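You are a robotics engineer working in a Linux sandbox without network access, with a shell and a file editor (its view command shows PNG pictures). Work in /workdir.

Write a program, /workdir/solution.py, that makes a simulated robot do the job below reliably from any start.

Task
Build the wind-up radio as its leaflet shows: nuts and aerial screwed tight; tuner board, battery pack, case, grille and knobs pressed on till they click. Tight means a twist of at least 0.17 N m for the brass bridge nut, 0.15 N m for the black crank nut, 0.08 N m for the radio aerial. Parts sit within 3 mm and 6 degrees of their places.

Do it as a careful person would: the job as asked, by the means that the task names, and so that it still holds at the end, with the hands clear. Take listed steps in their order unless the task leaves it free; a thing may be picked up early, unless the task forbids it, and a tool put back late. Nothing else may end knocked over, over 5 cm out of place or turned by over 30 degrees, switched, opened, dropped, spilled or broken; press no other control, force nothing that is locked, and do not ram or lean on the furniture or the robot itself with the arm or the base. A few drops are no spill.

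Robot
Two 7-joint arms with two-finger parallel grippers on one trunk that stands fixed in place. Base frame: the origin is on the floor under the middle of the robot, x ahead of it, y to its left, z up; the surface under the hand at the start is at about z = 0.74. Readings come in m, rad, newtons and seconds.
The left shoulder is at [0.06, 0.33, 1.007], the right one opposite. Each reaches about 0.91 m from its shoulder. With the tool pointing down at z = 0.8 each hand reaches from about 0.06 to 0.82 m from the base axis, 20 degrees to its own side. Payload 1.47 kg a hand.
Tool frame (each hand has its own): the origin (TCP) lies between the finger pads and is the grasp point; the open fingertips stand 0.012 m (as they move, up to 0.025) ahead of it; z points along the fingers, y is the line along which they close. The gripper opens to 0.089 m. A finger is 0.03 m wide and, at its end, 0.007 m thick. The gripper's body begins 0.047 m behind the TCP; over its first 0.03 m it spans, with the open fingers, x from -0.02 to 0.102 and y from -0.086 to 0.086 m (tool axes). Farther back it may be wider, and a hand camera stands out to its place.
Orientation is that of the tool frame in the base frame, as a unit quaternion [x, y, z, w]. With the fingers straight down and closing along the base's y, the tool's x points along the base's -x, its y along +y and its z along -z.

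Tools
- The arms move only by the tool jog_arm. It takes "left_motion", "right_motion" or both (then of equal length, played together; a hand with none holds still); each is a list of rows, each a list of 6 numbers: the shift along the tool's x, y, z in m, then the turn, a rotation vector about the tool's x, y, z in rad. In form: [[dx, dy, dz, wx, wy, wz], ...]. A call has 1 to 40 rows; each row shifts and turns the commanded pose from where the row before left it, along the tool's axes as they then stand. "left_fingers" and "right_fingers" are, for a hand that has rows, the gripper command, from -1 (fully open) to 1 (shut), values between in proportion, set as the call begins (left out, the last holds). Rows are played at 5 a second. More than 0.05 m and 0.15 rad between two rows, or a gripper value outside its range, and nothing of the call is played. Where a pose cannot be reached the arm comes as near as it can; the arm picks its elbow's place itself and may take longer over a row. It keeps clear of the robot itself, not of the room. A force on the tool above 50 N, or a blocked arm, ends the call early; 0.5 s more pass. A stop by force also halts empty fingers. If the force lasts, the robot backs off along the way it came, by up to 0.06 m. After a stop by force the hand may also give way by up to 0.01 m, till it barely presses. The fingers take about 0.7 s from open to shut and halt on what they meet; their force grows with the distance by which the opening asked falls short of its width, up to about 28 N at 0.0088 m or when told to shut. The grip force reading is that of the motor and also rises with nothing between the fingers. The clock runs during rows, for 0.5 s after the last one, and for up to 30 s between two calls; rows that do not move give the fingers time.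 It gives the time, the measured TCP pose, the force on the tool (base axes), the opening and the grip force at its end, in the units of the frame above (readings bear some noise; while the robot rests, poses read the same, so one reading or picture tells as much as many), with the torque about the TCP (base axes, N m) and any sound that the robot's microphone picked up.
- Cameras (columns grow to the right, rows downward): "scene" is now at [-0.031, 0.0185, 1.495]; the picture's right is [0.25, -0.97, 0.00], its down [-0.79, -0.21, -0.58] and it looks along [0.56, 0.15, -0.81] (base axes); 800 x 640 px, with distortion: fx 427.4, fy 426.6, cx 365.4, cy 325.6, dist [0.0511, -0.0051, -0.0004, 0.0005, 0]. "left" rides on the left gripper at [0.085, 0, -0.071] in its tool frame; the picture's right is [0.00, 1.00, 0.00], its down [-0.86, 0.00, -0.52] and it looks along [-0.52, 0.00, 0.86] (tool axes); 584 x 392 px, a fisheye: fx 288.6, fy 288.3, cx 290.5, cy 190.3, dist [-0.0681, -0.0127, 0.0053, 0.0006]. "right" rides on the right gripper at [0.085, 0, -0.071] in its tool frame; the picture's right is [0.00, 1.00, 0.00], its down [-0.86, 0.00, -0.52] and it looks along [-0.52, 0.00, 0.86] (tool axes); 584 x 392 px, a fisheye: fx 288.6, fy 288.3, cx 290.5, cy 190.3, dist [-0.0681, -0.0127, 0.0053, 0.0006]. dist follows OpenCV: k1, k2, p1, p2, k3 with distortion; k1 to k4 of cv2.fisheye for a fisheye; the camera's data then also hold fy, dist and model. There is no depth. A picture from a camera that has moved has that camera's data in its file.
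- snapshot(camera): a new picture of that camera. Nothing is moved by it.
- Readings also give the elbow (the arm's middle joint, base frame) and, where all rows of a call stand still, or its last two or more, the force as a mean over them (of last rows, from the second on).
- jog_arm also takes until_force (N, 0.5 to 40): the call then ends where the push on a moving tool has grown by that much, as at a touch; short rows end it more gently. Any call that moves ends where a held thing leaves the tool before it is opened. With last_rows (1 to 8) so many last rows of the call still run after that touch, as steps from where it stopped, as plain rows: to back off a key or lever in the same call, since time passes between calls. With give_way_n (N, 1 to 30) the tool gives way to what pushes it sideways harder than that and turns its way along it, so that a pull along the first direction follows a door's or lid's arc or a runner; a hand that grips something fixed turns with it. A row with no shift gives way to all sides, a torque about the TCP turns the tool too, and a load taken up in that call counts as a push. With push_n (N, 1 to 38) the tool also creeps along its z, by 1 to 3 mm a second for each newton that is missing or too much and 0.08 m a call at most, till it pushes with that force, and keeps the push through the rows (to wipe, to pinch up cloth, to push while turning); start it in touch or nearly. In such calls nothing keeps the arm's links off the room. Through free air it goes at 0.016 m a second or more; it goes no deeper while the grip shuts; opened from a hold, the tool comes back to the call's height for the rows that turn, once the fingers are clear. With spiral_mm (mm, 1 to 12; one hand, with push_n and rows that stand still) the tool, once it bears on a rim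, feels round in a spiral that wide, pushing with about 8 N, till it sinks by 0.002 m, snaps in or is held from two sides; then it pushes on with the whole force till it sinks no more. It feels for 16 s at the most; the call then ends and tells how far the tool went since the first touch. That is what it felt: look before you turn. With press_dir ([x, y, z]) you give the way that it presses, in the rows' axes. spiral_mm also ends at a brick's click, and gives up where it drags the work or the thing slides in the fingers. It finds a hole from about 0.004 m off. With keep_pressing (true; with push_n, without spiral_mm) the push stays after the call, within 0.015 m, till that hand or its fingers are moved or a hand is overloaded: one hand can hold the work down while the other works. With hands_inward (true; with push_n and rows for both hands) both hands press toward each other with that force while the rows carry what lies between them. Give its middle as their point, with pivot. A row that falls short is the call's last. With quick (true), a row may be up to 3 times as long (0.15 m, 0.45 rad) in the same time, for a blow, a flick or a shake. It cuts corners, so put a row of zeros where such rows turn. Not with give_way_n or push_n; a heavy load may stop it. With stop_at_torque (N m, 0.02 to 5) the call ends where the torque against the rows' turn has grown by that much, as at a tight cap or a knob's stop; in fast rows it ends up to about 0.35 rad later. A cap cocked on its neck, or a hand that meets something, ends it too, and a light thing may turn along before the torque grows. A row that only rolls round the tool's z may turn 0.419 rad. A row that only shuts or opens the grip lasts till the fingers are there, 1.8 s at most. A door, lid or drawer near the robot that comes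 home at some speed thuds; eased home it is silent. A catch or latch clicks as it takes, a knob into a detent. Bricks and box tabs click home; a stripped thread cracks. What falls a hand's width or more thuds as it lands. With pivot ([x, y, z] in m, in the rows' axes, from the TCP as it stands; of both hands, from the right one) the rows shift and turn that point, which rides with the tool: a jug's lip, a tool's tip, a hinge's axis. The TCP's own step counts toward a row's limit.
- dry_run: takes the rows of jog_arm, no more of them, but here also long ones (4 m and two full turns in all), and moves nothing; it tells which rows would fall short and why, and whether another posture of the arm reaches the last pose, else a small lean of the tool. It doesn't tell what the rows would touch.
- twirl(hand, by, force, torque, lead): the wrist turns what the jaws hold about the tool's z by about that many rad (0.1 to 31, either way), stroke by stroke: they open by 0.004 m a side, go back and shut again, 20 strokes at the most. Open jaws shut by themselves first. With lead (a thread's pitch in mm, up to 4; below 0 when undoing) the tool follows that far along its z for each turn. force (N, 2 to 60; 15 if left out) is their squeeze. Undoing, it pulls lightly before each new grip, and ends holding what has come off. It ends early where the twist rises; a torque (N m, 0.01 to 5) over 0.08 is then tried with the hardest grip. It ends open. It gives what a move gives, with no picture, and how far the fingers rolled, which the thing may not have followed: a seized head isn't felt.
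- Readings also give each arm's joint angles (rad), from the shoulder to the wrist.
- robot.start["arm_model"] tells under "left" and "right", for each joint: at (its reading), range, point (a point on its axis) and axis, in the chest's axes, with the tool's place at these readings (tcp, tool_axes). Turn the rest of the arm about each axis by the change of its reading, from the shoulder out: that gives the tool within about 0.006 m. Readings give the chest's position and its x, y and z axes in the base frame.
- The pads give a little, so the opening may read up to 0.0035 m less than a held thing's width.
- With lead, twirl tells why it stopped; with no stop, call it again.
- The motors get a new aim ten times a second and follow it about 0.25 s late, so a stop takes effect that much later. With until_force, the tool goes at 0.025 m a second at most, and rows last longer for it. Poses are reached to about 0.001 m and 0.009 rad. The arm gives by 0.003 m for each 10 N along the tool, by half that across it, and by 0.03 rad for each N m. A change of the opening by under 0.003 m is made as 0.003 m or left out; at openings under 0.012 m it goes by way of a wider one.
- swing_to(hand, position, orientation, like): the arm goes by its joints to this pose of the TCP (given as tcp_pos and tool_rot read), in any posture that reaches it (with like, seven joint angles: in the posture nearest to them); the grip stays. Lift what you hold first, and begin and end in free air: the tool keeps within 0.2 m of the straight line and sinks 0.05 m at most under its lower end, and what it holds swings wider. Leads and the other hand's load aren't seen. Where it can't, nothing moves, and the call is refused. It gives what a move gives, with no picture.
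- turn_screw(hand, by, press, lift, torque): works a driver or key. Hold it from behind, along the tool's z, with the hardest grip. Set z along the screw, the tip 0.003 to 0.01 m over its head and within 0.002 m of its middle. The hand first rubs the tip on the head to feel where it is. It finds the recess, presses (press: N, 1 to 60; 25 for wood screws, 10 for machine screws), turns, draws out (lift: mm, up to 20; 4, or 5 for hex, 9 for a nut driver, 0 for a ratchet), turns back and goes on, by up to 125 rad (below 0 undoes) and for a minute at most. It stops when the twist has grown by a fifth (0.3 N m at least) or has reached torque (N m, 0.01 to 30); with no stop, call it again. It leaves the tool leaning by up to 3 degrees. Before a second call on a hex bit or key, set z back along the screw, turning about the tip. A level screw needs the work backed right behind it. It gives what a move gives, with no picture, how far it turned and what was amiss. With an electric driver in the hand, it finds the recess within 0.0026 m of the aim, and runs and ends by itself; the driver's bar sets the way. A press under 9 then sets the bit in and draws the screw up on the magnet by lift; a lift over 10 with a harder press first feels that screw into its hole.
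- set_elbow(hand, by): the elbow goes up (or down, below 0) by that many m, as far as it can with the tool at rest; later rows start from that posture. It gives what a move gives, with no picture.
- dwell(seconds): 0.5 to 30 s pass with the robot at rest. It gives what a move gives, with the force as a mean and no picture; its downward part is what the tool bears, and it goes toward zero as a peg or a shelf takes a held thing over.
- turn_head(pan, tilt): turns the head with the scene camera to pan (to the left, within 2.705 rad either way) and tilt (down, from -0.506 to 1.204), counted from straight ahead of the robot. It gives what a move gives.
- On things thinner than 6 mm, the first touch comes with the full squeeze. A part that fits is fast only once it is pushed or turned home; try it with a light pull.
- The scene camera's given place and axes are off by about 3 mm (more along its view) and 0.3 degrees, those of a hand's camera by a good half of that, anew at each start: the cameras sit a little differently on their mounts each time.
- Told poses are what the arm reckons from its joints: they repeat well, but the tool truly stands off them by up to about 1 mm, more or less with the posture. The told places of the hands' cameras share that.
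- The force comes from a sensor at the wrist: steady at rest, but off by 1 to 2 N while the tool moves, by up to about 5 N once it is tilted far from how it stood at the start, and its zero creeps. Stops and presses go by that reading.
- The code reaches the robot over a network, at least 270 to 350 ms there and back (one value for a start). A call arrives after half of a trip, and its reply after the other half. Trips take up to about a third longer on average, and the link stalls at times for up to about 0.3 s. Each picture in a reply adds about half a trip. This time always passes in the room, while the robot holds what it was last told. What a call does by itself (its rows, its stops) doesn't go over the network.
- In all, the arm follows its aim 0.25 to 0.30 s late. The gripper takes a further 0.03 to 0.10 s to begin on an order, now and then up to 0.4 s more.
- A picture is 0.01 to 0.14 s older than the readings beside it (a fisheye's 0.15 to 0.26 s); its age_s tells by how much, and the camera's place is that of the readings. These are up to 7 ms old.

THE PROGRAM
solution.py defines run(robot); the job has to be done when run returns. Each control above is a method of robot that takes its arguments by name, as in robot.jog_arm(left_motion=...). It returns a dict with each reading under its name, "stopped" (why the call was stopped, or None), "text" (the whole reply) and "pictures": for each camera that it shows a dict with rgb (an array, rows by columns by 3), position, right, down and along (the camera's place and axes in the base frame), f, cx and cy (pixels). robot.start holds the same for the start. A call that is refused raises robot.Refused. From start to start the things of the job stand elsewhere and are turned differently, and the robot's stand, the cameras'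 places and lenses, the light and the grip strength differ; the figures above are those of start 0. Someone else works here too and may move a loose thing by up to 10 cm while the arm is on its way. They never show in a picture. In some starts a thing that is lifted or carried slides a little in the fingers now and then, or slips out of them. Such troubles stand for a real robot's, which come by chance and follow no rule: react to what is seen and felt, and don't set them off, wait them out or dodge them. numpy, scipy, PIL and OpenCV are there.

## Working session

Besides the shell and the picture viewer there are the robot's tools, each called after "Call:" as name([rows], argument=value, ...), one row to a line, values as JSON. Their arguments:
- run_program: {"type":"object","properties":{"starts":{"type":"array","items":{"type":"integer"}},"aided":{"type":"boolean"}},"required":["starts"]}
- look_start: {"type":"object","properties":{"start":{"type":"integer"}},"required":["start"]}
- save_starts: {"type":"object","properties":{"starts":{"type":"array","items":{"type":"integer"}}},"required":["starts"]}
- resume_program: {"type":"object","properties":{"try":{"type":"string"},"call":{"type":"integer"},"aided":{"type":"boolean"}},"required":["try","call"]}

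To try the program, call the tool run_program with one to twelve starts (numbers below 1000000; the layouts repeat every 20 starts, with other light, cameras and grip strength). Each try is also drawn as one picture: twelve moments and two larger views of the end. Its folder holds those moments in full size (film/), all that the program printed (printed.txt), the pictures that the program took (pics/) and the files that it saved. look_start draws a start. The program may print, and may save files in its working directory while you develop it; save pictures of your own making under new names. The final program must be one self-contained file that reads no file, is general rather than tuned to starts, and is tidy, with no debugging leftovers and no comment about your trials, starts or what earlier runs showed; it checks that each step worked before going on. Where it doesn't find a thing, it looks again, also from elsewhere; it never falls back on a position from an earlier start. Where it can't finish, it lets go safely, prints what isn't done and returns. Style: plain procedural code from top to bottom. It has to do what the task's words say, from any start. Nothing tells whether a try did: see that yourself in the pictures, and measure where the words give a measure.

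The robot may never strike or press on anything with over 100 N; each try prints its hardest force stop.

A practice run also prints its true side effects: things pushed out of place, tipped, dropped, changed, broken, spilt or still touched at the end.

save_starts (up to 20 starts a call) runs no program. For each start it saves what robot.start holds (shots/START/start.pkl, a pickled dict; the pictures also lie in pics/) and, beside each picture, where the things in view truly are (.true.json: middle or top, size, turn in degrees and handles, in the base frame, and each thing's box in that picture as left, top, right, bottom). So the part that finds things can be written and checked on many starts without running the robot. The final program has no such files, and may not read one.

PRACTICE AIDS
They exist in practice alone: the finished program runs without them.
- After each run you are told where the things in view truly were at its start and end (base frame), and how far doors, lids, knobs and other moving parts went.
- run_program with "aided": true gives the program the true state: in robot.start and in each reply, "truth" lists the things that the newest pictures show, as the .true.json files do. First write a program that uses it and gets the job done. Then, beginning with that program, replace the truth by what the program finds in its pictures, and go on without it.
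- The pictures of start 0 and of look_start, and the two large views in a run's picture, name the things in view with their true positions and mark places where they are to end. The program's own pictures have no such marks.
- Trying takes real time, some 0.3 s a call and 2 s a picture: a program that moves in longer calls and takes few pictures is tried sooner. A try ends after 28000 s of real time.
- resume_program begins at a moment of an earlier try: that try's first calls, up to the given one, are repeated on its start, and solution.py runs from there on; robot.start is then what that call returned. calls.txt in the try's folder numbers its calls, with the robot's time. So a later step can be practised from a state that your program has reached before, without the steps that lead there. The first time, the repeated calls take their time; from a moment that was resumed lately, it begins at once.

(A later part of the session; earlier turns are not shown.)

Call:
run_program(starts=[3,5,9,14,1,12])

```text
start 3: the program ran to its end; ended at 408 s after 221 calls; force stops 0; side effects: none; picture: runs/013_start3/film.png
truly, at the start (base frame, m): radio chassis middle [0.65, 0.162, 0.796], turned 88.0 degrees; spring drum middle [0.591, -0.329, 0.78], turned -39.0 degrees; cream gear middle [0.445, -0.127, 0.757], turned -83.0 degrees; red gear middle [0.726, -0.009, 0.757], turned 161.0 degrees; small dynamo middle [0.734, -0.104, 0.756], turned 167.0 degrees; white spacer middle [0.404, 0.07, 0.757], turned 10.0 degrees; white spacer middle [0.418, -0.051, 0.757], turned 35.0 degrees; blue gear bridge middle [0.534, -0.125, 0.769], turned -91.0 degrees; small loudspeaker middle [0.414, -0.209, 0.764], turned 149.0 degrees; yellow crank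 middle [0.456, 0.017, 0.755], turned 81.0 degrees; brass bridge nut middle [0.386, -0.007, 0.747], turned 9.0 degrees; brass bridge nut middle [0.521, 0.042, 0.747], turned -55.0 degrees; tuner board middle [0.481, 0.24, 0.749], turned 6.0 degrees; green battery pack middle [0.501, 0.104, 0.747], turned 28.0 degrees; teal radio case middle [0.621, 0.474, 0.779], turned -170.0 degrees; speaker grille middle [0.433, 0.534, 0.747], turned 127.0 degrees
truly, at the end (base frame, m): radio chassis middle [0.65, 0.162, 0.796], turned 88.0 degrees; spring drum middle [0.613, 0.113, 0.792], turned -93.0 degrees; cream gear middle [0.615, 0.148, 0.769], turned -51.0 degrees; red gear middle [0.616, 0.178, 0.769], turned 87.0 degrees; small dynamo middle [0.617, 0.205, 0.768], turned 118.0 degrees; white spacer middle [0.404, 0.07, 0.757], turned 10.0 degrees; white spacer middle [0.612, 0.071, 0.769], turned 5.0 degrees; blue gear bridge middle [0.534, -0.125, 0.769], turned -91.0 degrees; small loudspeaker middle [0.414, -0.209, 0.764], turned 149.0 degrees; yellow crank middle [0.456, 0.017, 0.755], turned 81.0 degrees; brass bridge nut middle [0.386, -0.007, 0.747], turned 9.0 degrees; brass bridge nut middle [0.521, 0.042, 0.747], turned -55.0 degrees; tuner board middle [0.481, 0.24, 0.749], turned 6.0 degrees; green battery pack middle [0.501, 0.104, 0.747], turned 28.0 degrees; teal radio case middle [0.621, 0.474, 0.779], turned -170.0 degrees; speaker grille middle [0.433, 0.534, 0.747], turned 127.0 degrees
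undone ['spacer', 'spacer', 'bridge', 'brass nut', 'brass nut', 'battery', 'tuner', 'speaker', 'case', 'knob', 'knob', 'grille', 'crank', 'aerial', 'black nut'] troubles ['96 drum: the hand found no way', "218 spacer: the spacer doesn't sit on its place", '218 spacer: no way was found to take the spacer', '218 spacer: no way was found to take the spacer', '218 spacer: no way was found to take the spacer', '218 spacer: no way was found to take the spacer', '218 spacer: no way was found to take the spacer', '218 spacer: no way was found to take the spacer', '218 spacer: no way was found to take the spacer', '218 spacer: no way was found to take the spacer', '218 spacer: no way was found to take the spacer']

start 5: the program ran to its end; ended at 2012 s after 737 calls; force stops 0; side effects: none; picture: runs/013_start5/film.png
truly, at the start (base frame, m): radio chassis middle [0.554, 0.083, 0.796], turned 62.0 degrees; spring drum middle [0.713, -0.234, 0.78], turned -155.0 degrees; cream gear middle [0.454, -0.387, 0.757], turned -112.0 degrees; red gear middle [0.537, -0.433, 0.757], turned -99.0 degrees; small dynamo middle [0.56, -0.167, 0.77], turned 146.0 degrees; white spacer middle [0.397, -0.311, 0.757], turned 30.0 degrees; white spacer middle [0.399, -0.217, 0.757], turned -160.0 degrees; blue gear bridge middle [0.468, -0.227, 0.769], turned -86.0 degrees; small loudspeaker middle [0.72, -0.386, 0.764], turned -146.0 degrees; yellow crank middle [0.357, -0.044, 0.755], turned -67.0 degrees; brass bridge nut middle [0.381, 0.061, 0.747], turned -124.0 degrees; brass bridge nut middle [0.351, -0.343, 0.747], turned -74.0 degrees; tuner board middle [0.33, 0.153, 0.749], turned -165.0 degrees; green battery pack middle [0.375, 0.256, 0.747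], turned 147.0 degrees; teal radio case middle [0.685, 0.424, 0.779], turned -178.0 degrees; speaker grille middle [0.492, 0.358, 0.747], turned -29.0 degrees
truly, at the end (base frame, m): radio chassis middle [0.551, 0.083, 0.796], turned 62.0 degrees; spring drum middle [0.496, 0.055, 0.792], turned -150.0 degrees; yellow crank middle [0.507, 0.074, 0.847], turned 60.0 degrees; teal radio case middle [0.551, 0.083, 0.791], turned 62.0 degrees; speaker grille middle [0.549, 0.006, 0.822], turned -26.0 degrees; black crank nut middle [0.496, 0.055, 0.849], turned -54.0 degrees; radio aerial middle [0.557, 0.19, 0.869], turned -32.0 degrees; orange radio knob middle [0.598, 0.106, 0.824], turned -13.0 degrees; orange radio knob middle [0.577, 0.065, 0.824], turned -169.0 degrees
undone [] troubles ["234 brass nut: the brass nut isn't where it was", '463 case: the fingers met something on their way to the case']

start 9: the program ran to its end; ended at 2519 s after 965 calls; force stops 0; side effects: none; picture: runs/013_start9/film.png
truly, at the start (base frame, m): radio chassis middle [0.446, 0.121, 0.796], turned -90.0 degrees; spring drum middle [0.595, -0.029, 0.78], turned -115.0 degrees; cream gear middle [0.621, 0.072, 0.757], turned -2.0 degrees; red gear middle [0.307, -0.166, 0.757], turned 157.0 degrees; small dynamo middle [0.661, -0.289, 0.756], turned 173.0 degrees; white spacer middle [0.554, 0.168, 0.757], turned -27.0 degrees; white spacer middle [0.29, 0.075, 0.757], turned -57.0 degrees; blue gear bridge middle [0.442, -0.176, 0.769], turned -90.0 degrees; small loudspeaker middle [0.689, -0.203, 0.764], turned -38.0 degrees; yellow crank middle [0.289, -0.295, 0.755], turned -46.0 degrees; brass bridge nut middle [0.373, -0.276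, 0.747], turned -11.0 degrees; brass bridge nut middle [0.327, -0.061, 0.747], turned 96.0 degrees; tuner board middle [0.351, 0.309, 0.749], turned 82.0 degrees; green battery pack middle [0.315, 0.129, 0.747], turned -92.0 degrees; teal radio case middle [0.534, 0.387, 0.779], turned -92.0 degrees; speaker grille middle [0.298, 0.442, 0.747], turned 104.0 degrees
truly, at the end (base frame, m): radio chassis middle [0.514, 0.093, 0.796], turned -125.0 degrees; spring drum middle [0.572, 0.113, 0.792], turned -17.0 degrees; yellow crank middle [0.558, 0.096, 0.847], turned -127.0 degrees; teal radio case middle [0.514, 0.093, 0.791], turned -125.0 degrees; speaker grille middle [0.525, 0.168, 0.823], turned 67.0 degrees; black crank nut middle [0.571, 0.113, 0.849], turned 5.0 degrees; radio aerial middle [0.494, -0.013, 0.869], turned -145.0 degrees; orange radio knob middle [0.464, 0.075, 0.824], turned -100.0 degrees; orange radio knob middle [0.49, 0.113, 0.824], turned 7.0 degrees
undone [] troubles ["219 brass nut: the fingers didn't close on the brass nut as they should", "226 brass nut: the radio isn't where it was", "259 brass nut: the fingers didn't close on the brass nut as they should", "266 brass nut: the radio isn't where it was", "295 brass nut: the fingers didn't close on the brass nut as they should", "304 brass nut: the radio isn't where it was", "333 brass nut: the fingers didn't close on the brass nut as they should", "342 brass nut: the radio isn't where it was", '581 case: the fingers met something on their way to the case', '691 knob: the knob slipped out of the fingers']

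start 14: the program ran to its end; ended at 2411 s after 891 calls; force stops 0; side effects: none; picture: runs/013_start14/film.png
truly, at the start (base frame, m): radio chassis middle [0.518, 0.129, 0.796], turned -89.0 degrees; spring drum middle [0.699, -0.126, 0.78], turned 38.0 degrees; cream gear middle [0.489, -0.307, 0.757], turned 161.0 degrees; red gear middle [0.422, -0.198, 0.757], turned -116.0 degrees; small dynamo middle [0.365, -0.135, 0.756], turned -154.0 degrees; white spacer middle [0.658, 0.035, 0.757], turned -118.0 degrees; white spacer middle [0.373, -0.088, 0.757], turned 143.0 degrees; blue gear bridge middle [0.489, -0.117, 0.769], turned -89.0 degrees; small loudspeaker middle [0.359, -0.287, 0.764], turned 110.0 degrees; yellow crank middle [0.545, 0.308, 0.755], turned -11.0 degrees; brass bridge nut middle [0.331, 0.002, 0.747], turned 177.0 degrees; brass bridge nut middle [0.339, -0.166, 0.747], turned 64.0 degrees; tuner board middle [0.371, 0.243, 0.749], turned 43.0 degrees; green battery pack middle [0.347, 0.057, 0.747], turned 142.0 degrees; teal radio case middle [0.541, 0.496, 0.779], turned 65.0 degrees; speaker grille middle [0.372, 0.397, 0.747], turned -79.0 degrees
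truly, at the end (base frame, m): radio chassis middle [0.58, 0.121, 0.796], turned -127.0 degrees; spring drum middle [0.638, 0.139, 0.792], turned -163.0 degrees; yellow crank middle [0.624, 0.122, 0.847], turned -129.0 degrees; teal radio case middle [0.58, 0.121, 0.791], turned -127.0 degrees; speaker grille middle [0.593, 0.196, 0.822], turned -59.0 degrees; black crank nut middle [0.638, 0.139, 0.849], turned -1.0 degrees; radio aerial middle [0.556, 0.016, 0.869], turned -84.0 degrees; orange radio knob middle [0.529, 0.105, 0.824], turned -130.0 degrees; orange radio knob middle [0.557, 0.142, 0.824], turned 21.0 degrees
undone [] troubles ["240 brass nut: the fingers didn't close on the brass nut as they should", "247 brass nut: the radio isn't where it was", "276 brass nut: the fingers didn't close on the brass nut as they should", "285 brass nut: the radio isn't where it was", "314 brass nut: the fingers didn't close on the brass nut as they should", "321 brass nut: the radio isn't where it was", "353 brass nut: the fingers didn't close on the brass nut as they should", '605 case: the fingers met something on their way to the case', "776 aerial: the aerial isn't where it was"]

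start 1: the program ran to its end; ended at 2582 s after 1069 calls; force stops 0; side effects: none; picture: runs/013_start1/film.png
truly, at the start (base frame, m): radio chassis middle [0.52, 0.05, 0.796], turned -90.0 degrees; spring drum middle [0.684, -0.384, 0.78], turned -126.0 degrees; cream gear middle [0.65, 0.015, 0.757], turned -48.0 degrees; red gear middle [0.658, -0.204, 0.753], turned -84.0 degrees; small dynamo middle [0.67, -0.089, 0.756], turned -49.0 degrees; white spacer middle [0.569, -0.183, 0.771], turned -22.0 degrees; white spacer middle [0.493, -0.387, 0.771], turned 156.0 degrees; blue gear bridge middle [0.481, -0.267, 0.769], turned -86.0 degrees; small loudspeaker middle [0.358, -0.326, 0.764], turned 5.0 degrees; yellow crank middle [0.386, -0.001, 0.755], turned -100.0 degrees; brass bridge nut middle [0.338, -0.242, 0.747], turned 74.0 degrees; brass bridge nut middle [0.454, -0.111, 0.747], turned 24.0 degrees; tuner board middle [0.38, 0.174, 0.749], turned -116.0 degrees; green battery pack middle [0.301, 0.175, 0.747], turned 83.0 degrees; teal radio case middle [0.465, 0.309, 0.779], turned 1.0 degrees; speaker grille middle [0.407, 0.462, 0.747], turned 133.0 degrees
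truly, at the end (base frame, m): radio chassis middle [0.552, 0.068, 0.796], turned -104.0 degrees; spring drum middle [0.598, 0.108, 0.792], turned -132.0 degrees; yellow crank middle [0.592, 0.087, 0.847], turned -105.0 degrees; teal radio case middle [0.552, 0.068, 0.791], turned -104.0 degrees; speaker grille middle [0.534, 0.143, 0.822], turned 112.0 degrees; black crank nut middle [0.597, 0.109, 0.849], turned -172.0 degrees; radio aerial middle [0.572, -0.037, 0.869], turned -76.0 degrees; orange radio knob middle [0.512, 0.034, 0.824], turned -68.0 degrees; orange radio knob middle [0.522, 0.079, 0.824], turned 66.0 degrees
undone [] troubles ["97 drum: the drum isn't where it was", '213 red gear: the red gear slipped out of the fingers', "458 brass nut: the fingers didn't close on the brass nut as they should", "465 brass nut: the radio isn't where it was", "496 brass nut: the fingers didn't close on the brass nut as they should", '715 case: the fingers met something on their way to the case', '870 grille: no hand gets to the place on the radio', '891 grille: the grille slipped out of the fingers']

start 12: the program ran to its end; ended at 3213 s after 1753 calls; force stops 0; side effects: none; picture: runs/013_start12/film.png
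truly, at the start (base frame, m): radio chassis middle [0.623, 0.204, 0.796], turned 55.0 degrees; spring drum middle [0.514, -0.313, 0.787], turned 126.0 degrees; cream gear middle [0.362, -0.168, 0.757], turned 114.0 degrees; red gear middle [0.766, -0.251, 0.757], turned -170.0 degrees; small dynamo middle [0.386, -0.098, 0.756], turned 12.0 degrees; white spacer middle [0.447, -0.069, 0.757], turned 144.0 degrees; white spacer middle [0.718, -0.197, 0.757], turned -73.0 degrees; blue gear bridge middle [0.542, -0.126, 0.769], turned -90.0 degrees; small loudspeaker middle [0.655, -0.339, 0.764], turned 86.0 degrees; yellow crank middle [0.446, 0.128, 0.755], turned -123.0 degrees; brass bridge nut middle [0.725, 0.028, 0.747], turned 125.0 degrees; brass bridge nut middle [0.486, -0.222, 0.747], turned -9.0 degrees; tuner board middle [0.431, 0.265, 0.749], turned 110.0 degrees; green battery pack middle [0.406, 0.022, 0.747], turned 24.0 degrees; teal radio case middle [0.718, 0.556, 0.779], turned 50.0 degrees; speaker grille middle [0.412, 0.47, 0.747], turned -139.0 degrees
truly, at the end (base frame, m): radio chassis middle [0.623, 0.204, 0.796], turned 55.0 degrees; spring drum middle [0.566, 0.184, 0.792], turned -110.0 degrees; cream gear middle [0.586, 0.212, 0.769], turned -3.0 degrees; red gear middle [0.603, 0.237, 0.769], turned -83.0 degrees; small dynamo middle [0.618, 0.258, 0.768], turned 36.0 degrees; white spacer middle [0.542, 0.149, 0.769], turned 110.0 degrees; white spacer middle [0.636, 0.285, 0.769], turned -76.0 degrees; blue gear bridge middle [0.542, -0.126, 0.769], turned -90.0 degrees; small loudspeaker middle [0.564, -0.336, 0.764], turned 87.0 degrees; yellow crank middle [0.446, 0.128, 0.755], turned -123.0 degrees; brass bridge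 nut middle [0.725, 0.028, 0.747], turned 125.0 degrees; brass bridge nut middle [0.486, -0.222, 0.747], turned -9.0 degrees; tuner board middle [0.431, 0.265, 0.749], turned 110.0 degrees; green battery pack middle [0.406, 0.022, 0.747], turned 24.0 degrees; teal radio case middle [0.718, 0.556, 0.779], turned 50.0 degrees; speaker grille middle [0.412, 0.47, 0.747], turned -139.0 degrees
undone ['spacer', 'bridge', 'brass nut', 'brass nut', 'battery', 'tuner', 'speaker', 'case', 'knob', 'knob', 'grille', 'crank', 'aerial', 'black nut'] troubles ['163 red gear: no hand gets to the place on the radio', '182 red gear: no hand gets to the place on the radio', '201 red gear: no hand gets to the place on the radio', "316 spacer: the spacer doesn't sit on its place", "495 spacer: the spacer wasn't found", "767 spacer: the spacer wasn't found", "1063 spacer: the spacer wasn't found", "1402 spacer: the spacer wasn't found", "1751 spacer: the spacer wasn't found", '1751 spacer: no way was found to take the spacer', '1751 spacer: no way was found to take the spacer', '1751 spacer: no way was found to take the spacer']
```

```bash
cd /workdir/runs; ls 013_start5; cat 013_start5/printed.txt | tail -20 | cut -c1-600; grep -n "====" 013_start5/log.txt | tr '\n' ';' | cut -c1-1500; echo; awk '/==== 7 /,/==== end/' 013_start5/log.txt | cut -c1-260
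```

```text
calls.txt
end.pkl
film
film.png
log.txt
pics
printed.txt
s0.pkl
s1.pkl
s10.pkl
s11.pkl
s12.pkl
s13.pkl
s14.pkl
s15.pkl
s16.pkl
s17.pkl
s18.pkl
s2.pkl
s3.pkl
s4.pkl
s5.pkl
s6.pkl
s7.pkl
s8.pkl
s9.pkl
solution.py
v
undone [] troubles ["234 brass nut: the brass nut isn't where it was", '463 case: the fingers met something on their way to the case']
13:  27   42.7 ==== 0 dynamo;45:  55  112.5 ==== end dynamo True 70s;47:  55  112.5 ==== 1 drum;73:  79  154.6 ==== end drum True 42s;75:  79  154.6 ==== 2 cream gear;98: 100  191.6 ==== end cream gear True 37s;100: 100  191.6 ==== 3 red gear;123: 121  225.5 ==== end red gear True 34s;125: 121  225.5 ==== 4 spacer;159: 149  271.0 ==== end spacer True 46s;161: 149  271.0 ==== 5 spacer;186: 172  312.6 ==== end spacer True 42s;188: 172  312.6 ==== 6 bridge;211: 193  347.8 ==== end bridge True 35s;213: 193  347.8 ==== 7 brass nut;249: 225  544.8 ==== end brass nut True 197s;251: 225  544.8 ==== 8 brass nut;319: 299  815.3 ==== end brass nut True 270s;321: 299  815.3 ==== 9 battery;364: 345  891.3 ==== end battery True 76s;366: 345  891.3 ==== 10 tuner;436: 428 1038.4 ==== end tuner True 147s;438: 428 1038.4 ==== 11 speaker;463: 451 1075.9 ==== end speaker True 38s;465: 451 1075.9 ==== 12 case;512: 500 1156.5 ==== end case True 81s;514: 500 1156.5 ==== 13 knob;543: 527 1197.5 ==== end knob True 41s;545: 527 1197.5 ==== 14 knob;593: 576 1275.2 ==== end knob True 78s;595: 576 1275.2 ==== 15 grille;637: 618 1338.8 ==== end grille True 64s;639: 618 1338.8 ==== 16 crank;669: 644 1378.2 ==== end crank True 39s;671: 644 1378.2 ==== 17 aerial;731: 704 1814.9 ==== end aerial True 437s;733: 704 1814.9 ==== 18 black nut;768: 735 2006.0 ==== end black nut True 191s;

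 193  347.8 ==== 7 brass nut
 193  347.8 plan brass nut[381.  60. 747.] tilt0 c2.1 s0.81 left w24 th0 tip[0. 0. 2.] pick 0 0s
 194  350.2  . jog_arm left motion=1 fingers=0.234 [ 199.8  600.3 1120. ] F [-0.3, -0.2, -0.2] Tz 0.0 w34.1 
 195  352.0  . jog_arm right motion=4 [517.1  89.6 934.1] F [0.3, 0.3, 0.2] Tz -0.02 w35.7 
 196  354.9  . swing_to right  [ 330.4 -310.5 1380.3] F [0.1, 0.0, 0.0] Tz -0.02 w35.7 
 197  358.0  . swing_to left  [380.5  59.9 934.7] F [-0.4, -0.4, 0.0] Tz 0.0 w34.1 
 199  360.4  . jog_arm left motion=6 [381.2  61.  791.8] F [-0.4, 0.1, -0.4] Tz 0.02 w34.1 
 201  361.7 still True brass nut[382.  60. 747.] tilt0 c2.2 s0.81 [ 0.8 -0.6 -0. ]
 202  363.4  . jog_arm left motion=1 [381.7  59.7 786.7] F [-0.2, -0.2, -0.2] Tz 0.0 w34.1 
 203  365.4  . jog_arm left motion=4 until_force=5.0 [381.4  60.  767.6] F [-0.3, 0.0, 0.0] Tz 0.0 w34.1 
 204  366.7  . jog_arm left motion=1 fingers=1.0 [381.7  59.8 768. ] F [-0.2, -0.1, 0.3] Tz 0.01 w24.8 
 205  368.2  . jog_arm left motion=3 [380.9  60.3 793.1] F [-0.2, -0.1, -0.8] Tz -0.01 w24.8 
 207  371.5  . jog_arm left motion=10 [481.9  16.8 857. ] F [-0.4, -0.2, -0.7] Tz 0.02 w24.8 
 209  372.9 load brass nut 0.67 [4.59 4.59 4.57] [-1.1  0.  -0.1] [-0.   0.1  0. ]
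 209  372.9 radio 0.55 [-0.1  0.6 -0.2] [ 0.  -0.  -0.1]
 210  375.2  . jog_arm left motion=2 [478.9  17.4 837.6] F [-0.5, 0.1, -0.8] Tz 0.0 w24.8 
 212  376.5 load brass nut 0.64 [5.   5.01 5.  ] [ 0.  0. -0.] [-0.  0.  0.]
 212  376.5 radio 0.52 [-0.1  0.1 -0.2] [-0. -0. -0.]
 213  378.8  . jog_arm left motion=1 [480.   17.7 836.3] F [-0.2, 0.1, -0.6] Tz 0.01 w24.8 
 213  378.8 height 16.1
 214  380.4  . jog_arm left motion=4 until_force=4.0 [479.8  16.7 826.9] F [-0.8, -0.1, 0.3] Tz -0.02 w24.8 stopped in row 3 (left hand): touch
 214  380.4 height 6.7
 214  380.4 height 6.7
 215  442.5  . twirl left by=25 lead=1.0 torque=0.204 force=15 [478.7  17.7 827.1] F [-0.6, 0.0, -0.2] Tz 0.0 w37.2 fingers rolled: 17.977 | strokes: 7
 216  501.9  . twirl left by=25 lead=1.0 torque=0.204 force=15 [477.4  18.6 825.2] F [-0.2, 0.1, -0.5] Tz 0.0 w36.3 fingers rolled: 15.708 | strokes: 6
 217  535.7  . twirl left by=25 lead=1.0 torque=0.204 force=15 [477.1  18.6 826.9] F [-0.1, 0.0, -0.4] Tz 0.01 w35.3 fingers rolled: 4.765 | strokes: 4 | stopped: the twist at the wrist rose to the torque asked for
 217  535.7 tighten
 218  537.3  . jog_arm left motion=4 [477.3  19.1 826.4] F [0.0, -0.2, -0.6] Tz 0.0 w35.3 
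 219  538.6  . jog_arm left motion=1 fingers=1.0 [477.1  19.2 826.9] F [-0.1, 0.1, -0.3] Tz 0.01 w24.8 
 220  539.9  . jog_arm left motion=25 stop_at_torque=0.238 [477.1  19.  826.9] F [0.0, -0.3, -0.2] Tz 0.04 w24.8 stopped in row 3 (left hand): the torque grew by the amount asked; the commanded pose is now the measured one
 221  541.1  . jog_arm left motion=1 fingers=0.234 [477.1  19.  826.8] F [-0.1, -0.2, -0.2] Tz 0.01 w33.5 
 221  541.1 tighten -> True
 222  542.2  . jog_arm left motion=1 fingers=0.234 [477.1  19.  826.8] F [-0.1, -0.1, -0.2] Tz 0.01 w33.5 
 223  543.4  . jog_arm left motion=2 [478.   19.1 845.3] F [-0.4, 0.1, -0.7] Tz 0.0 w33.5 
 225  544.8 radio 0.58 [-1.2  1.5 -0.2] [ 0.   0.  -0.9]
 225  544.8 still True brass nut[477.  18. 800.] tilt0 c2.2 s0.85 [ 0.  -0.  -0.2]
 225  544.8 ==== end brass nut True 197s
```

View /workdir/runs/013_start5/film.png

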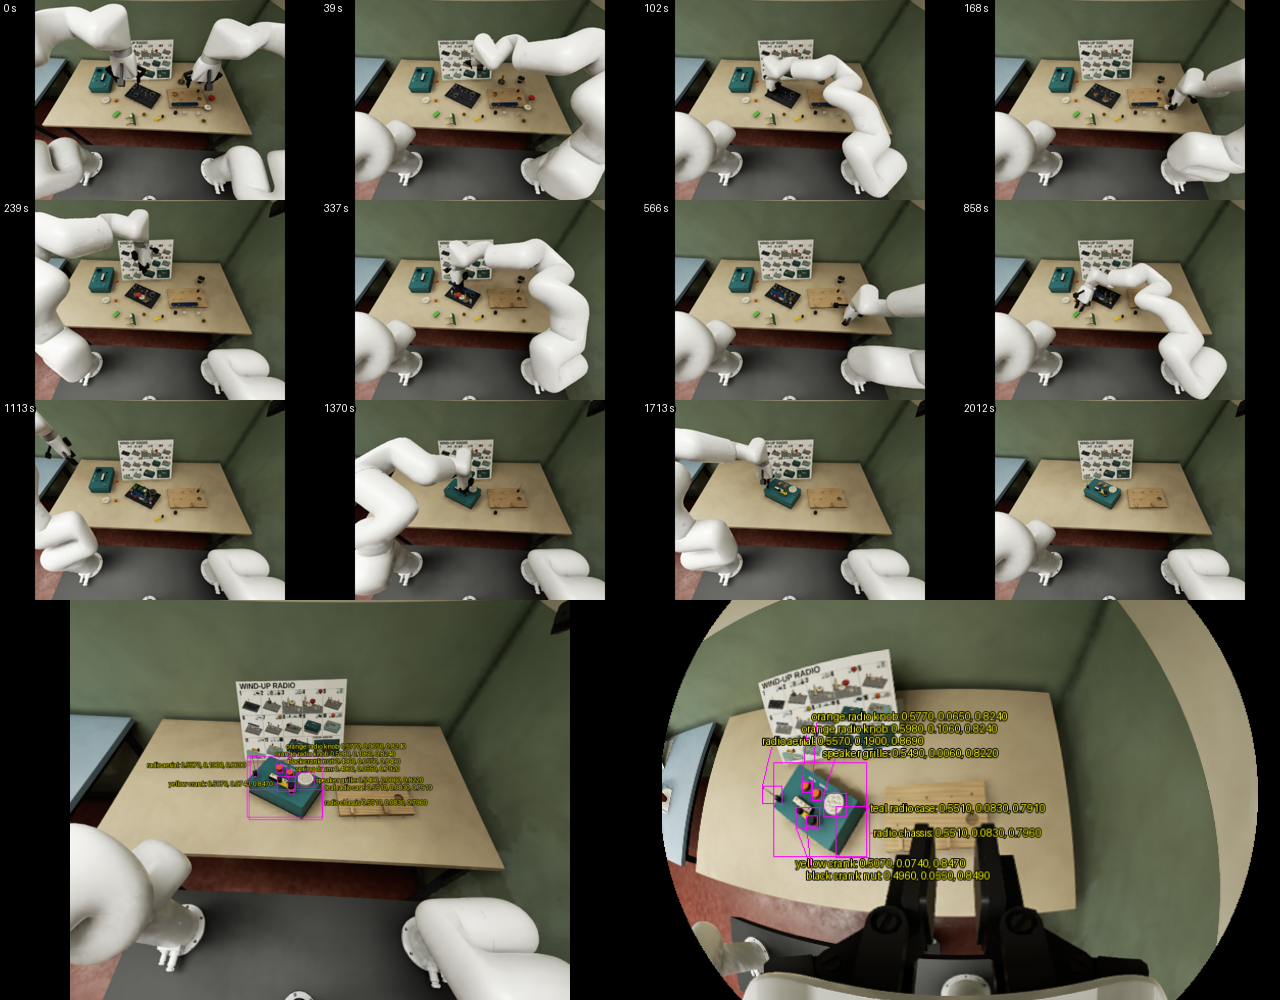

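```bash
cd /workdir/runs; awk '/==== 7 /,/==== 9 /' 013_start9/log.txt | grep -v "jog_arm.*motion=[0-9]* \[" | cut -c1-250 | sed -n '1,100p'
```

```text
 195  348.0 ==== 7 brass nut
 195  348.0 plan brass nut[326. -60. 747.] tilt0 c2.0 s0.74 left w24 th0 tip[0. 0. 2.] pick 0 0s
 196  350.4  . jog_arm left motion=1 fingers=0.234 [ 200.4  600.6 1120.1] F [-0.1, 0.7, 0.5] Tz -0.01 w33.9 
 198  355.9  . swing_to right  [ 330.  -310.5 1379.9] F [0.9, -0.7, 0.8] Tz 0.07 w35.7 
 199  359.1  . swing_to left  [418.7  50.9 968.9] F [0.0, 0.6, 0.8] Tz -0.01 w33.9 
 200  360.5  . swing_to left  [325.8 -60.4 935.3] F [0.1, 0.3, 0.4] Tz -0.01 w33.9 
 204  364.2 still True brass nut[327. -61. 747.] tilt0 c2.3 s0.48 [ 0.6 -1.   0. ]
 206  367.9  . jog_arm left motion=4 until_force=5.0 [327.5 -61.1 767.7] F [0.1, 0.6, 0.6] Tz -0.01 w33.9 
 207  369.2  . jog_arm left motion=1 fingers=1.0 [327.6 -61.1 767.8] F [0.2, 0.5, 1.0] Tz -0.01 w24.9 
 212  376.3 load brass nut 0.60 [4.71 4.75 4.75] [-0.4  0.  -0.1] [0.  0.1 0. ]
 212  376.3 radio 0.58 [0.4 0.1 0.1] [-0.  0.  0.]
 213  378.7 height 16.0
 214  380.4  . jog_arm left motion=4 until_force=4.0 [481.3 212.8 826.9] F [0.2, 0.4, 0.7] Tz 0.01 w24.9 stopped in row 3 (left hand): touch
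 214  380.4 height 6.5
 214  380.4 height 6.5
 215  426.9  . twirl left by=25 lead=1.0 torque=0.204 force=15 [481.6 213.3 824.1] F [0.0, 0.7, 0.5] Tz 0.0 w0.0 fingers rolled: 1.047 | strokes: 1 | stopped: the grip shut on nothing
 215  426.9 tighten
 217  430.1  . jog_arm left motion=1 fingers=1.0 [481.9 213.5 824.3] F [0.2, 0.6, 0.5] Tz -0.01 w0.0 
 218  431.6  . jog_arm left motion=1 fingers=0.234 [480.8 214.3 823.3] F [-1.8, 2.1, -0.1] Tz 0.02 w33.6 
 219  432.9 tighten -> the fingers didn't close on the brass nut as they should
 219  432.9 !! brass nut: the fingers didn't close on the brass nut as they should
 220  434.4  . jog_arm left motion=1 fingers=-1.0 [482.7 213.1 845.2] F [0.4, 0.4, 0.2] Tz 0.0 w88.8 
 226  440.0 radio 0.15 the radio isn't where it was
 226  440.0 !! brass nut: the radio isn't where it was
 226  440.0 find_radio
 231  447.6  . swing_to left  [372.8  -4.3 953.3] F [0.5, 0.6, 0.4] Tz 0.01 w88.8 
 234  453.2  . swing_to left  [531.7  71.3 983.1] F [0.5, 0.9, 0.6] Tz 0.04 w88.8 
 237  460.4  . swing_to left  [489.9 216.2 924.5] F [0.4, 0.6, 0.6] Tz -0.01 w88.8 
 243  465.6 radio 0.57 [ 0.2 -0.2  0.2] [-0. -0.  0.]
 243  465.6 still True brass nut[517. 201. 807.] tilt0 c2.3 s0.45? [-0.  -0.1  6.6]
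 244  468.1  . jog_arm left motion=1 fingers=0.234 [489.4 217.5 857. ] F [0.3, 0.6, 0.4] Tz -0.01 w33.6 
 246  472.4  . swing_to left  [517.5 201.2 935.2] F [0.2, 0.4, 0.2] Tz 0.0 w33.6 
 250  475.9 radio 0.65 [ 0.2 -0.2  0.1] [-0.   0.  -0.1]
 252  479.5  . jog_arm left motion=4 until_force=4.0 [517.7 200.1 831.2] F [0.4, 0.5, 0.5] Tz 0.01 w33.6 
 253  541.6  . twirl left by=25 lead=1.0 torque=0.204 force=15 [518.2 201.7 829.1] F [0.2, 0.6, 0.3] Tz 0.0 w37.5 fingers rolled: 17.279 | strokes: 7
 254  602.8  . twirl left by=25 lead=1.0 torque=0.204 force=15 [518.  200.9 828.5] F [0.1, 0.8, 0.6] Tz 0.0 w37.5 fingers rolled: 15.708 | strokes: 6
 255  634.4  . twirl left by=25 lead=1.0 torque=0.204 force=15 [518.3 201.3 826.2] F [-0.1, 0.7, 0.5] Tz 0.0 w0.0 fingers rolled: 0.0 | strokes: 0 | stopped: the grip shut on nothing
 255  634.4 tighten
 257  637.1  . jog_arm left motion=1 fingers=1.0 [518.3 201.4 826.1] F [0.2, 1.0, 0.4] Tz 0.0 w0.0 
 258  638.6  . jog_arm left motion=1 fingers=0.234 [517.9 202.7 825.2] F [-0.8, 3.3, -0.5] Tz 0.05 w33.6 
 259  639.9 tighten -> the fingers didn't close on the brass nut as they should
 259  639.9 !! brass nut: the fingers didn't close on the brass nut as they should
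 260  641.4  . jog_arm left motion=1 fingers=-1.0 [518.7 200.2 845.3] F [0.0, 0.9, 0.5] Tz 0.0 w88.8 
 266  647.1 radio 0.14 the radio isn't where it was
 266  647.1 !! brass nut: the radio isn't where it was
 266  647.1 find_radio
 268  650.9  . swing_to left  [ 476.   137.5 1004.5] F [0.2, 1.1, 0.6] Tz -0.01 w88.8 
 271  656.9  . swing_to left  [415.5  31.8 982.9] F [0.2, 0.7, 0.7] Tz 0.0 w88.8 
 274  661.2  . swing_to left  [550.1  67.7 982.7] F [0.1, 1.4, 0.4] Tz 0.05 w88.8 
 277  667.6  . swing_to left  [538.6 192.7 926.5] F [0.3, 0.8, 0.5] Tz 0.03 w88.8 
 283  672.8 radio 0.54 [0.6 0.2 0.1] [-0. -0.  0.]
 283  672.8 still True brass nut[544. 182. 801.] tilt0 c0.6 s0.78? [ 0.1 -0.1  0.7]
 284  675.3  . jog_arm left motion=1 fingers=0.234 [538.3 191.6 863.8] F [0.0, 0.8, 0.7] Tz 0.02 w34.5 
 288  679.2 radio 0.62 [-0.1 -0.2  0.3] [-0.1 -0.  -0.1]
 290  682.9  . jog_arm left motion=4 until_force=4.0 [545.4 182.3 824.6] F [-0.1, 0.7, 0.8] Tz 0.01 w34.5 
 291  730.6  . twirl left by=25 lead=1.0 torque=0.204 force=15 [544.2 182.8 839.8] F [-0.5, 0.9, 0.5] Tz 0.0 w0.0 fingers rolled: 1.745 | strokes: 2 | stopped: the grip shut on nothing
 291  730.6 tighten
 293  733.3  . jog_arm left motion=1 fingers=1.0 [544.4 182.9 840. ] F [-0.6, 0.8, 0.4] Tz 0.01 w0.0 
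 294  734.8  . jog_arm left motion=1 fingers=0.234 [544.4 182.9 840. ] F [-0.6, 0.9, 0.4] Tz 0.01 w33.9 
 295  736.1 tighten -> the fingers didn't close on the brass nut as they should
 295  736.1 !! brass nut: the fingers didn't close on the brass nut as they should
 296  737.6  . jog_arm left motion=1 fingers=-1.0 [544.  182.9 857.7] F [-0.9, 1.1, 0.6] Tz 0.01 w88.8 
 298  741.0  . swing_to left  [527.8 154.1 924. ] F [-0.3, 0.8, 0.9] Tz 0.0 w88.8 
 304  746.1 radio 0.14 the radio isn't where it was
 304  746.1 !! brass nut: the radio isn't where it was
 304  746.1 find_radio
 306  750.8  . swing_to left  [ 490.7  128.1 1004.4] F [-0.4, 1.2, 0.6] Tz -0.01 w88.8 
 309  756.8  . swing_to left  [429.8  22.7 983.3] F [-0.6, 0.8, 0.5] Tz -0.03 w88.8 
 312  761.1  . swing_to left  [565.1  58.7 983. ] F [-0.6, 0.9, 0.2] Tz 0.03 w88.8 
 315  767.6  . swing_to left  [562.9 191.  923.7] F [-0.5, 1.0, 0.6] Tz 0.0 w88.8 
 321  772.7 radio 0.59 [0.3 0.4 0.2] [-0.  -0.  -0.1]
 321  772.7 still True brass nut[580. 162. 801.] tilt0 c0.8 s0.62? [ 0.2 -0.1  1.1]
 322  775.2  . jog_arm left motion=1 fingers=0.234 [562.5 190.3 857.3] F [-0.8, 0.8, 0.7] Tz 0.01 w33.6 
 326  779.1 radio 0.62 [0.2 0.  0.1] [-0.1 -0.  -0.1]
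 328  782.9  . jog_arm left motion=4 until_force=4.0 [580.  161.7 825.1] F [-0.5, 1.1, 0.8] Tz 0.01 w33.6 
 329  832.6  . twirl left by=25 lead=1.0 torque=0.204 force=15 [573.7 161.8 849.1] F [-0.1, 0.7, 0.6] Tz 0.01 w0.0 fingers rolled: 2.094 | strokes: 2 | stopped: the grip shut on nothing
 329  832.6 tighten
 331  835.4  . jog_arm left motion=1 fingers=1.0 [573.1 162.  848.5] F [-0.3, 0.8, 0.5] Tz 0.01 w0.0 
 332  836.9  . jog_arm left motion=1 fingers=0.234 [573.1 162.  848.5] F [-0.3, 0.7, 0.7] Tz 0.01 w33.9 
 333  838.2 tighten -> the fingers didn't close on the brass nut as they should
 333  838.2 !! brass nut: the fingers didn't close on the brass nut as they should
 334  839.8  . jog_arm left motion=1 fingers=-1.0 [573.7 162.2 866.5] F [-0.7, 0.7, 0.6] Tz 0.01 w88.8 
 336  842.9  . swing_to left  [569.9 155.9 925.9] F [-0.5, 0.7, 0.8] Tz 0.04 w88.8 
 342  848.0 radio 0.16 the radio isn't where it was
 342  848.0 !! brass nut: the radio isn't where it was
 342  848.0 find_radio
 347  855.6  . swing_to left  [375.7  29.4 952.8] F [-0.3, 0.5, 0.4] Tz -0.07 w88.8 
 350  859.9  . swing_to left  [452.4 187.6 983.3] F [-0.6, 0.4, 0.9] Tz 0.01 w88.8 
 353  865.9  . swing_to left  [597.6 136.6 925.4] F [-0.6, 1.0, 1.3] Tz 0.02 w88.8 
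 359  871.0 radio 0.48 [ 0.3  0.1 -0.1] [ 0. -0.  0.]
 359  871.0 still True brass nut[597. 148. 800.] tilt0 c2.2 s0.52? [-0.   0.  -0.1]
 360  873.5  . jog_arm left motion=1 fingers=0.234 [597.1 137.3 865. ] F [-0.7, 0.8, 1.2] Tz 0.03 w33.9 
 364  877.4 radio 0.52 [ 0.4 -0.2 -0.1] [ 0. -0. -0.]
 366  881.1  . jog_arm left motion=4 until_force=4.0 [597.4 147.3 824.7] F [-0.5, 0.9, 0.9] Tz 0.0 w33.9 
 367  896.3  . twirl left by=25 lead=1.0 torque=0.204 force=15 [597.3 146.9 825. ] F [-0.6, 0.9, 0.8] Tz 0.0 w37.2 fingers rolled: 0.785 | strokes: 2 | stopped: the twist at the wrist rose to the torque asked for
 367  896.3 tighten
 369  899.4  . jog_arm left motion=1 fingers=1.0 [597.6 147.2 825.1] F [-0.8, 0.3, 1.1] Tz 0.0 w24.9 
 370  900.9  . jog_arm left motion=25 stop_at_torque=0.238 [597.6 147.1 825.1] F [-0.5, 0.6, 1.3] Tz -0.13 w24.9 stopped in row 3 (left hand): the torque grew by the amount asked; the commanded pose is now the measured one
 371  902.1  . jog_arm left motion=1 fingers=0.234 [597.7 147.1 825.1] F [-0.4, 0.6, 1.4] Tz 0.0 w33.6 
 371  902.1 tighten -> True
```

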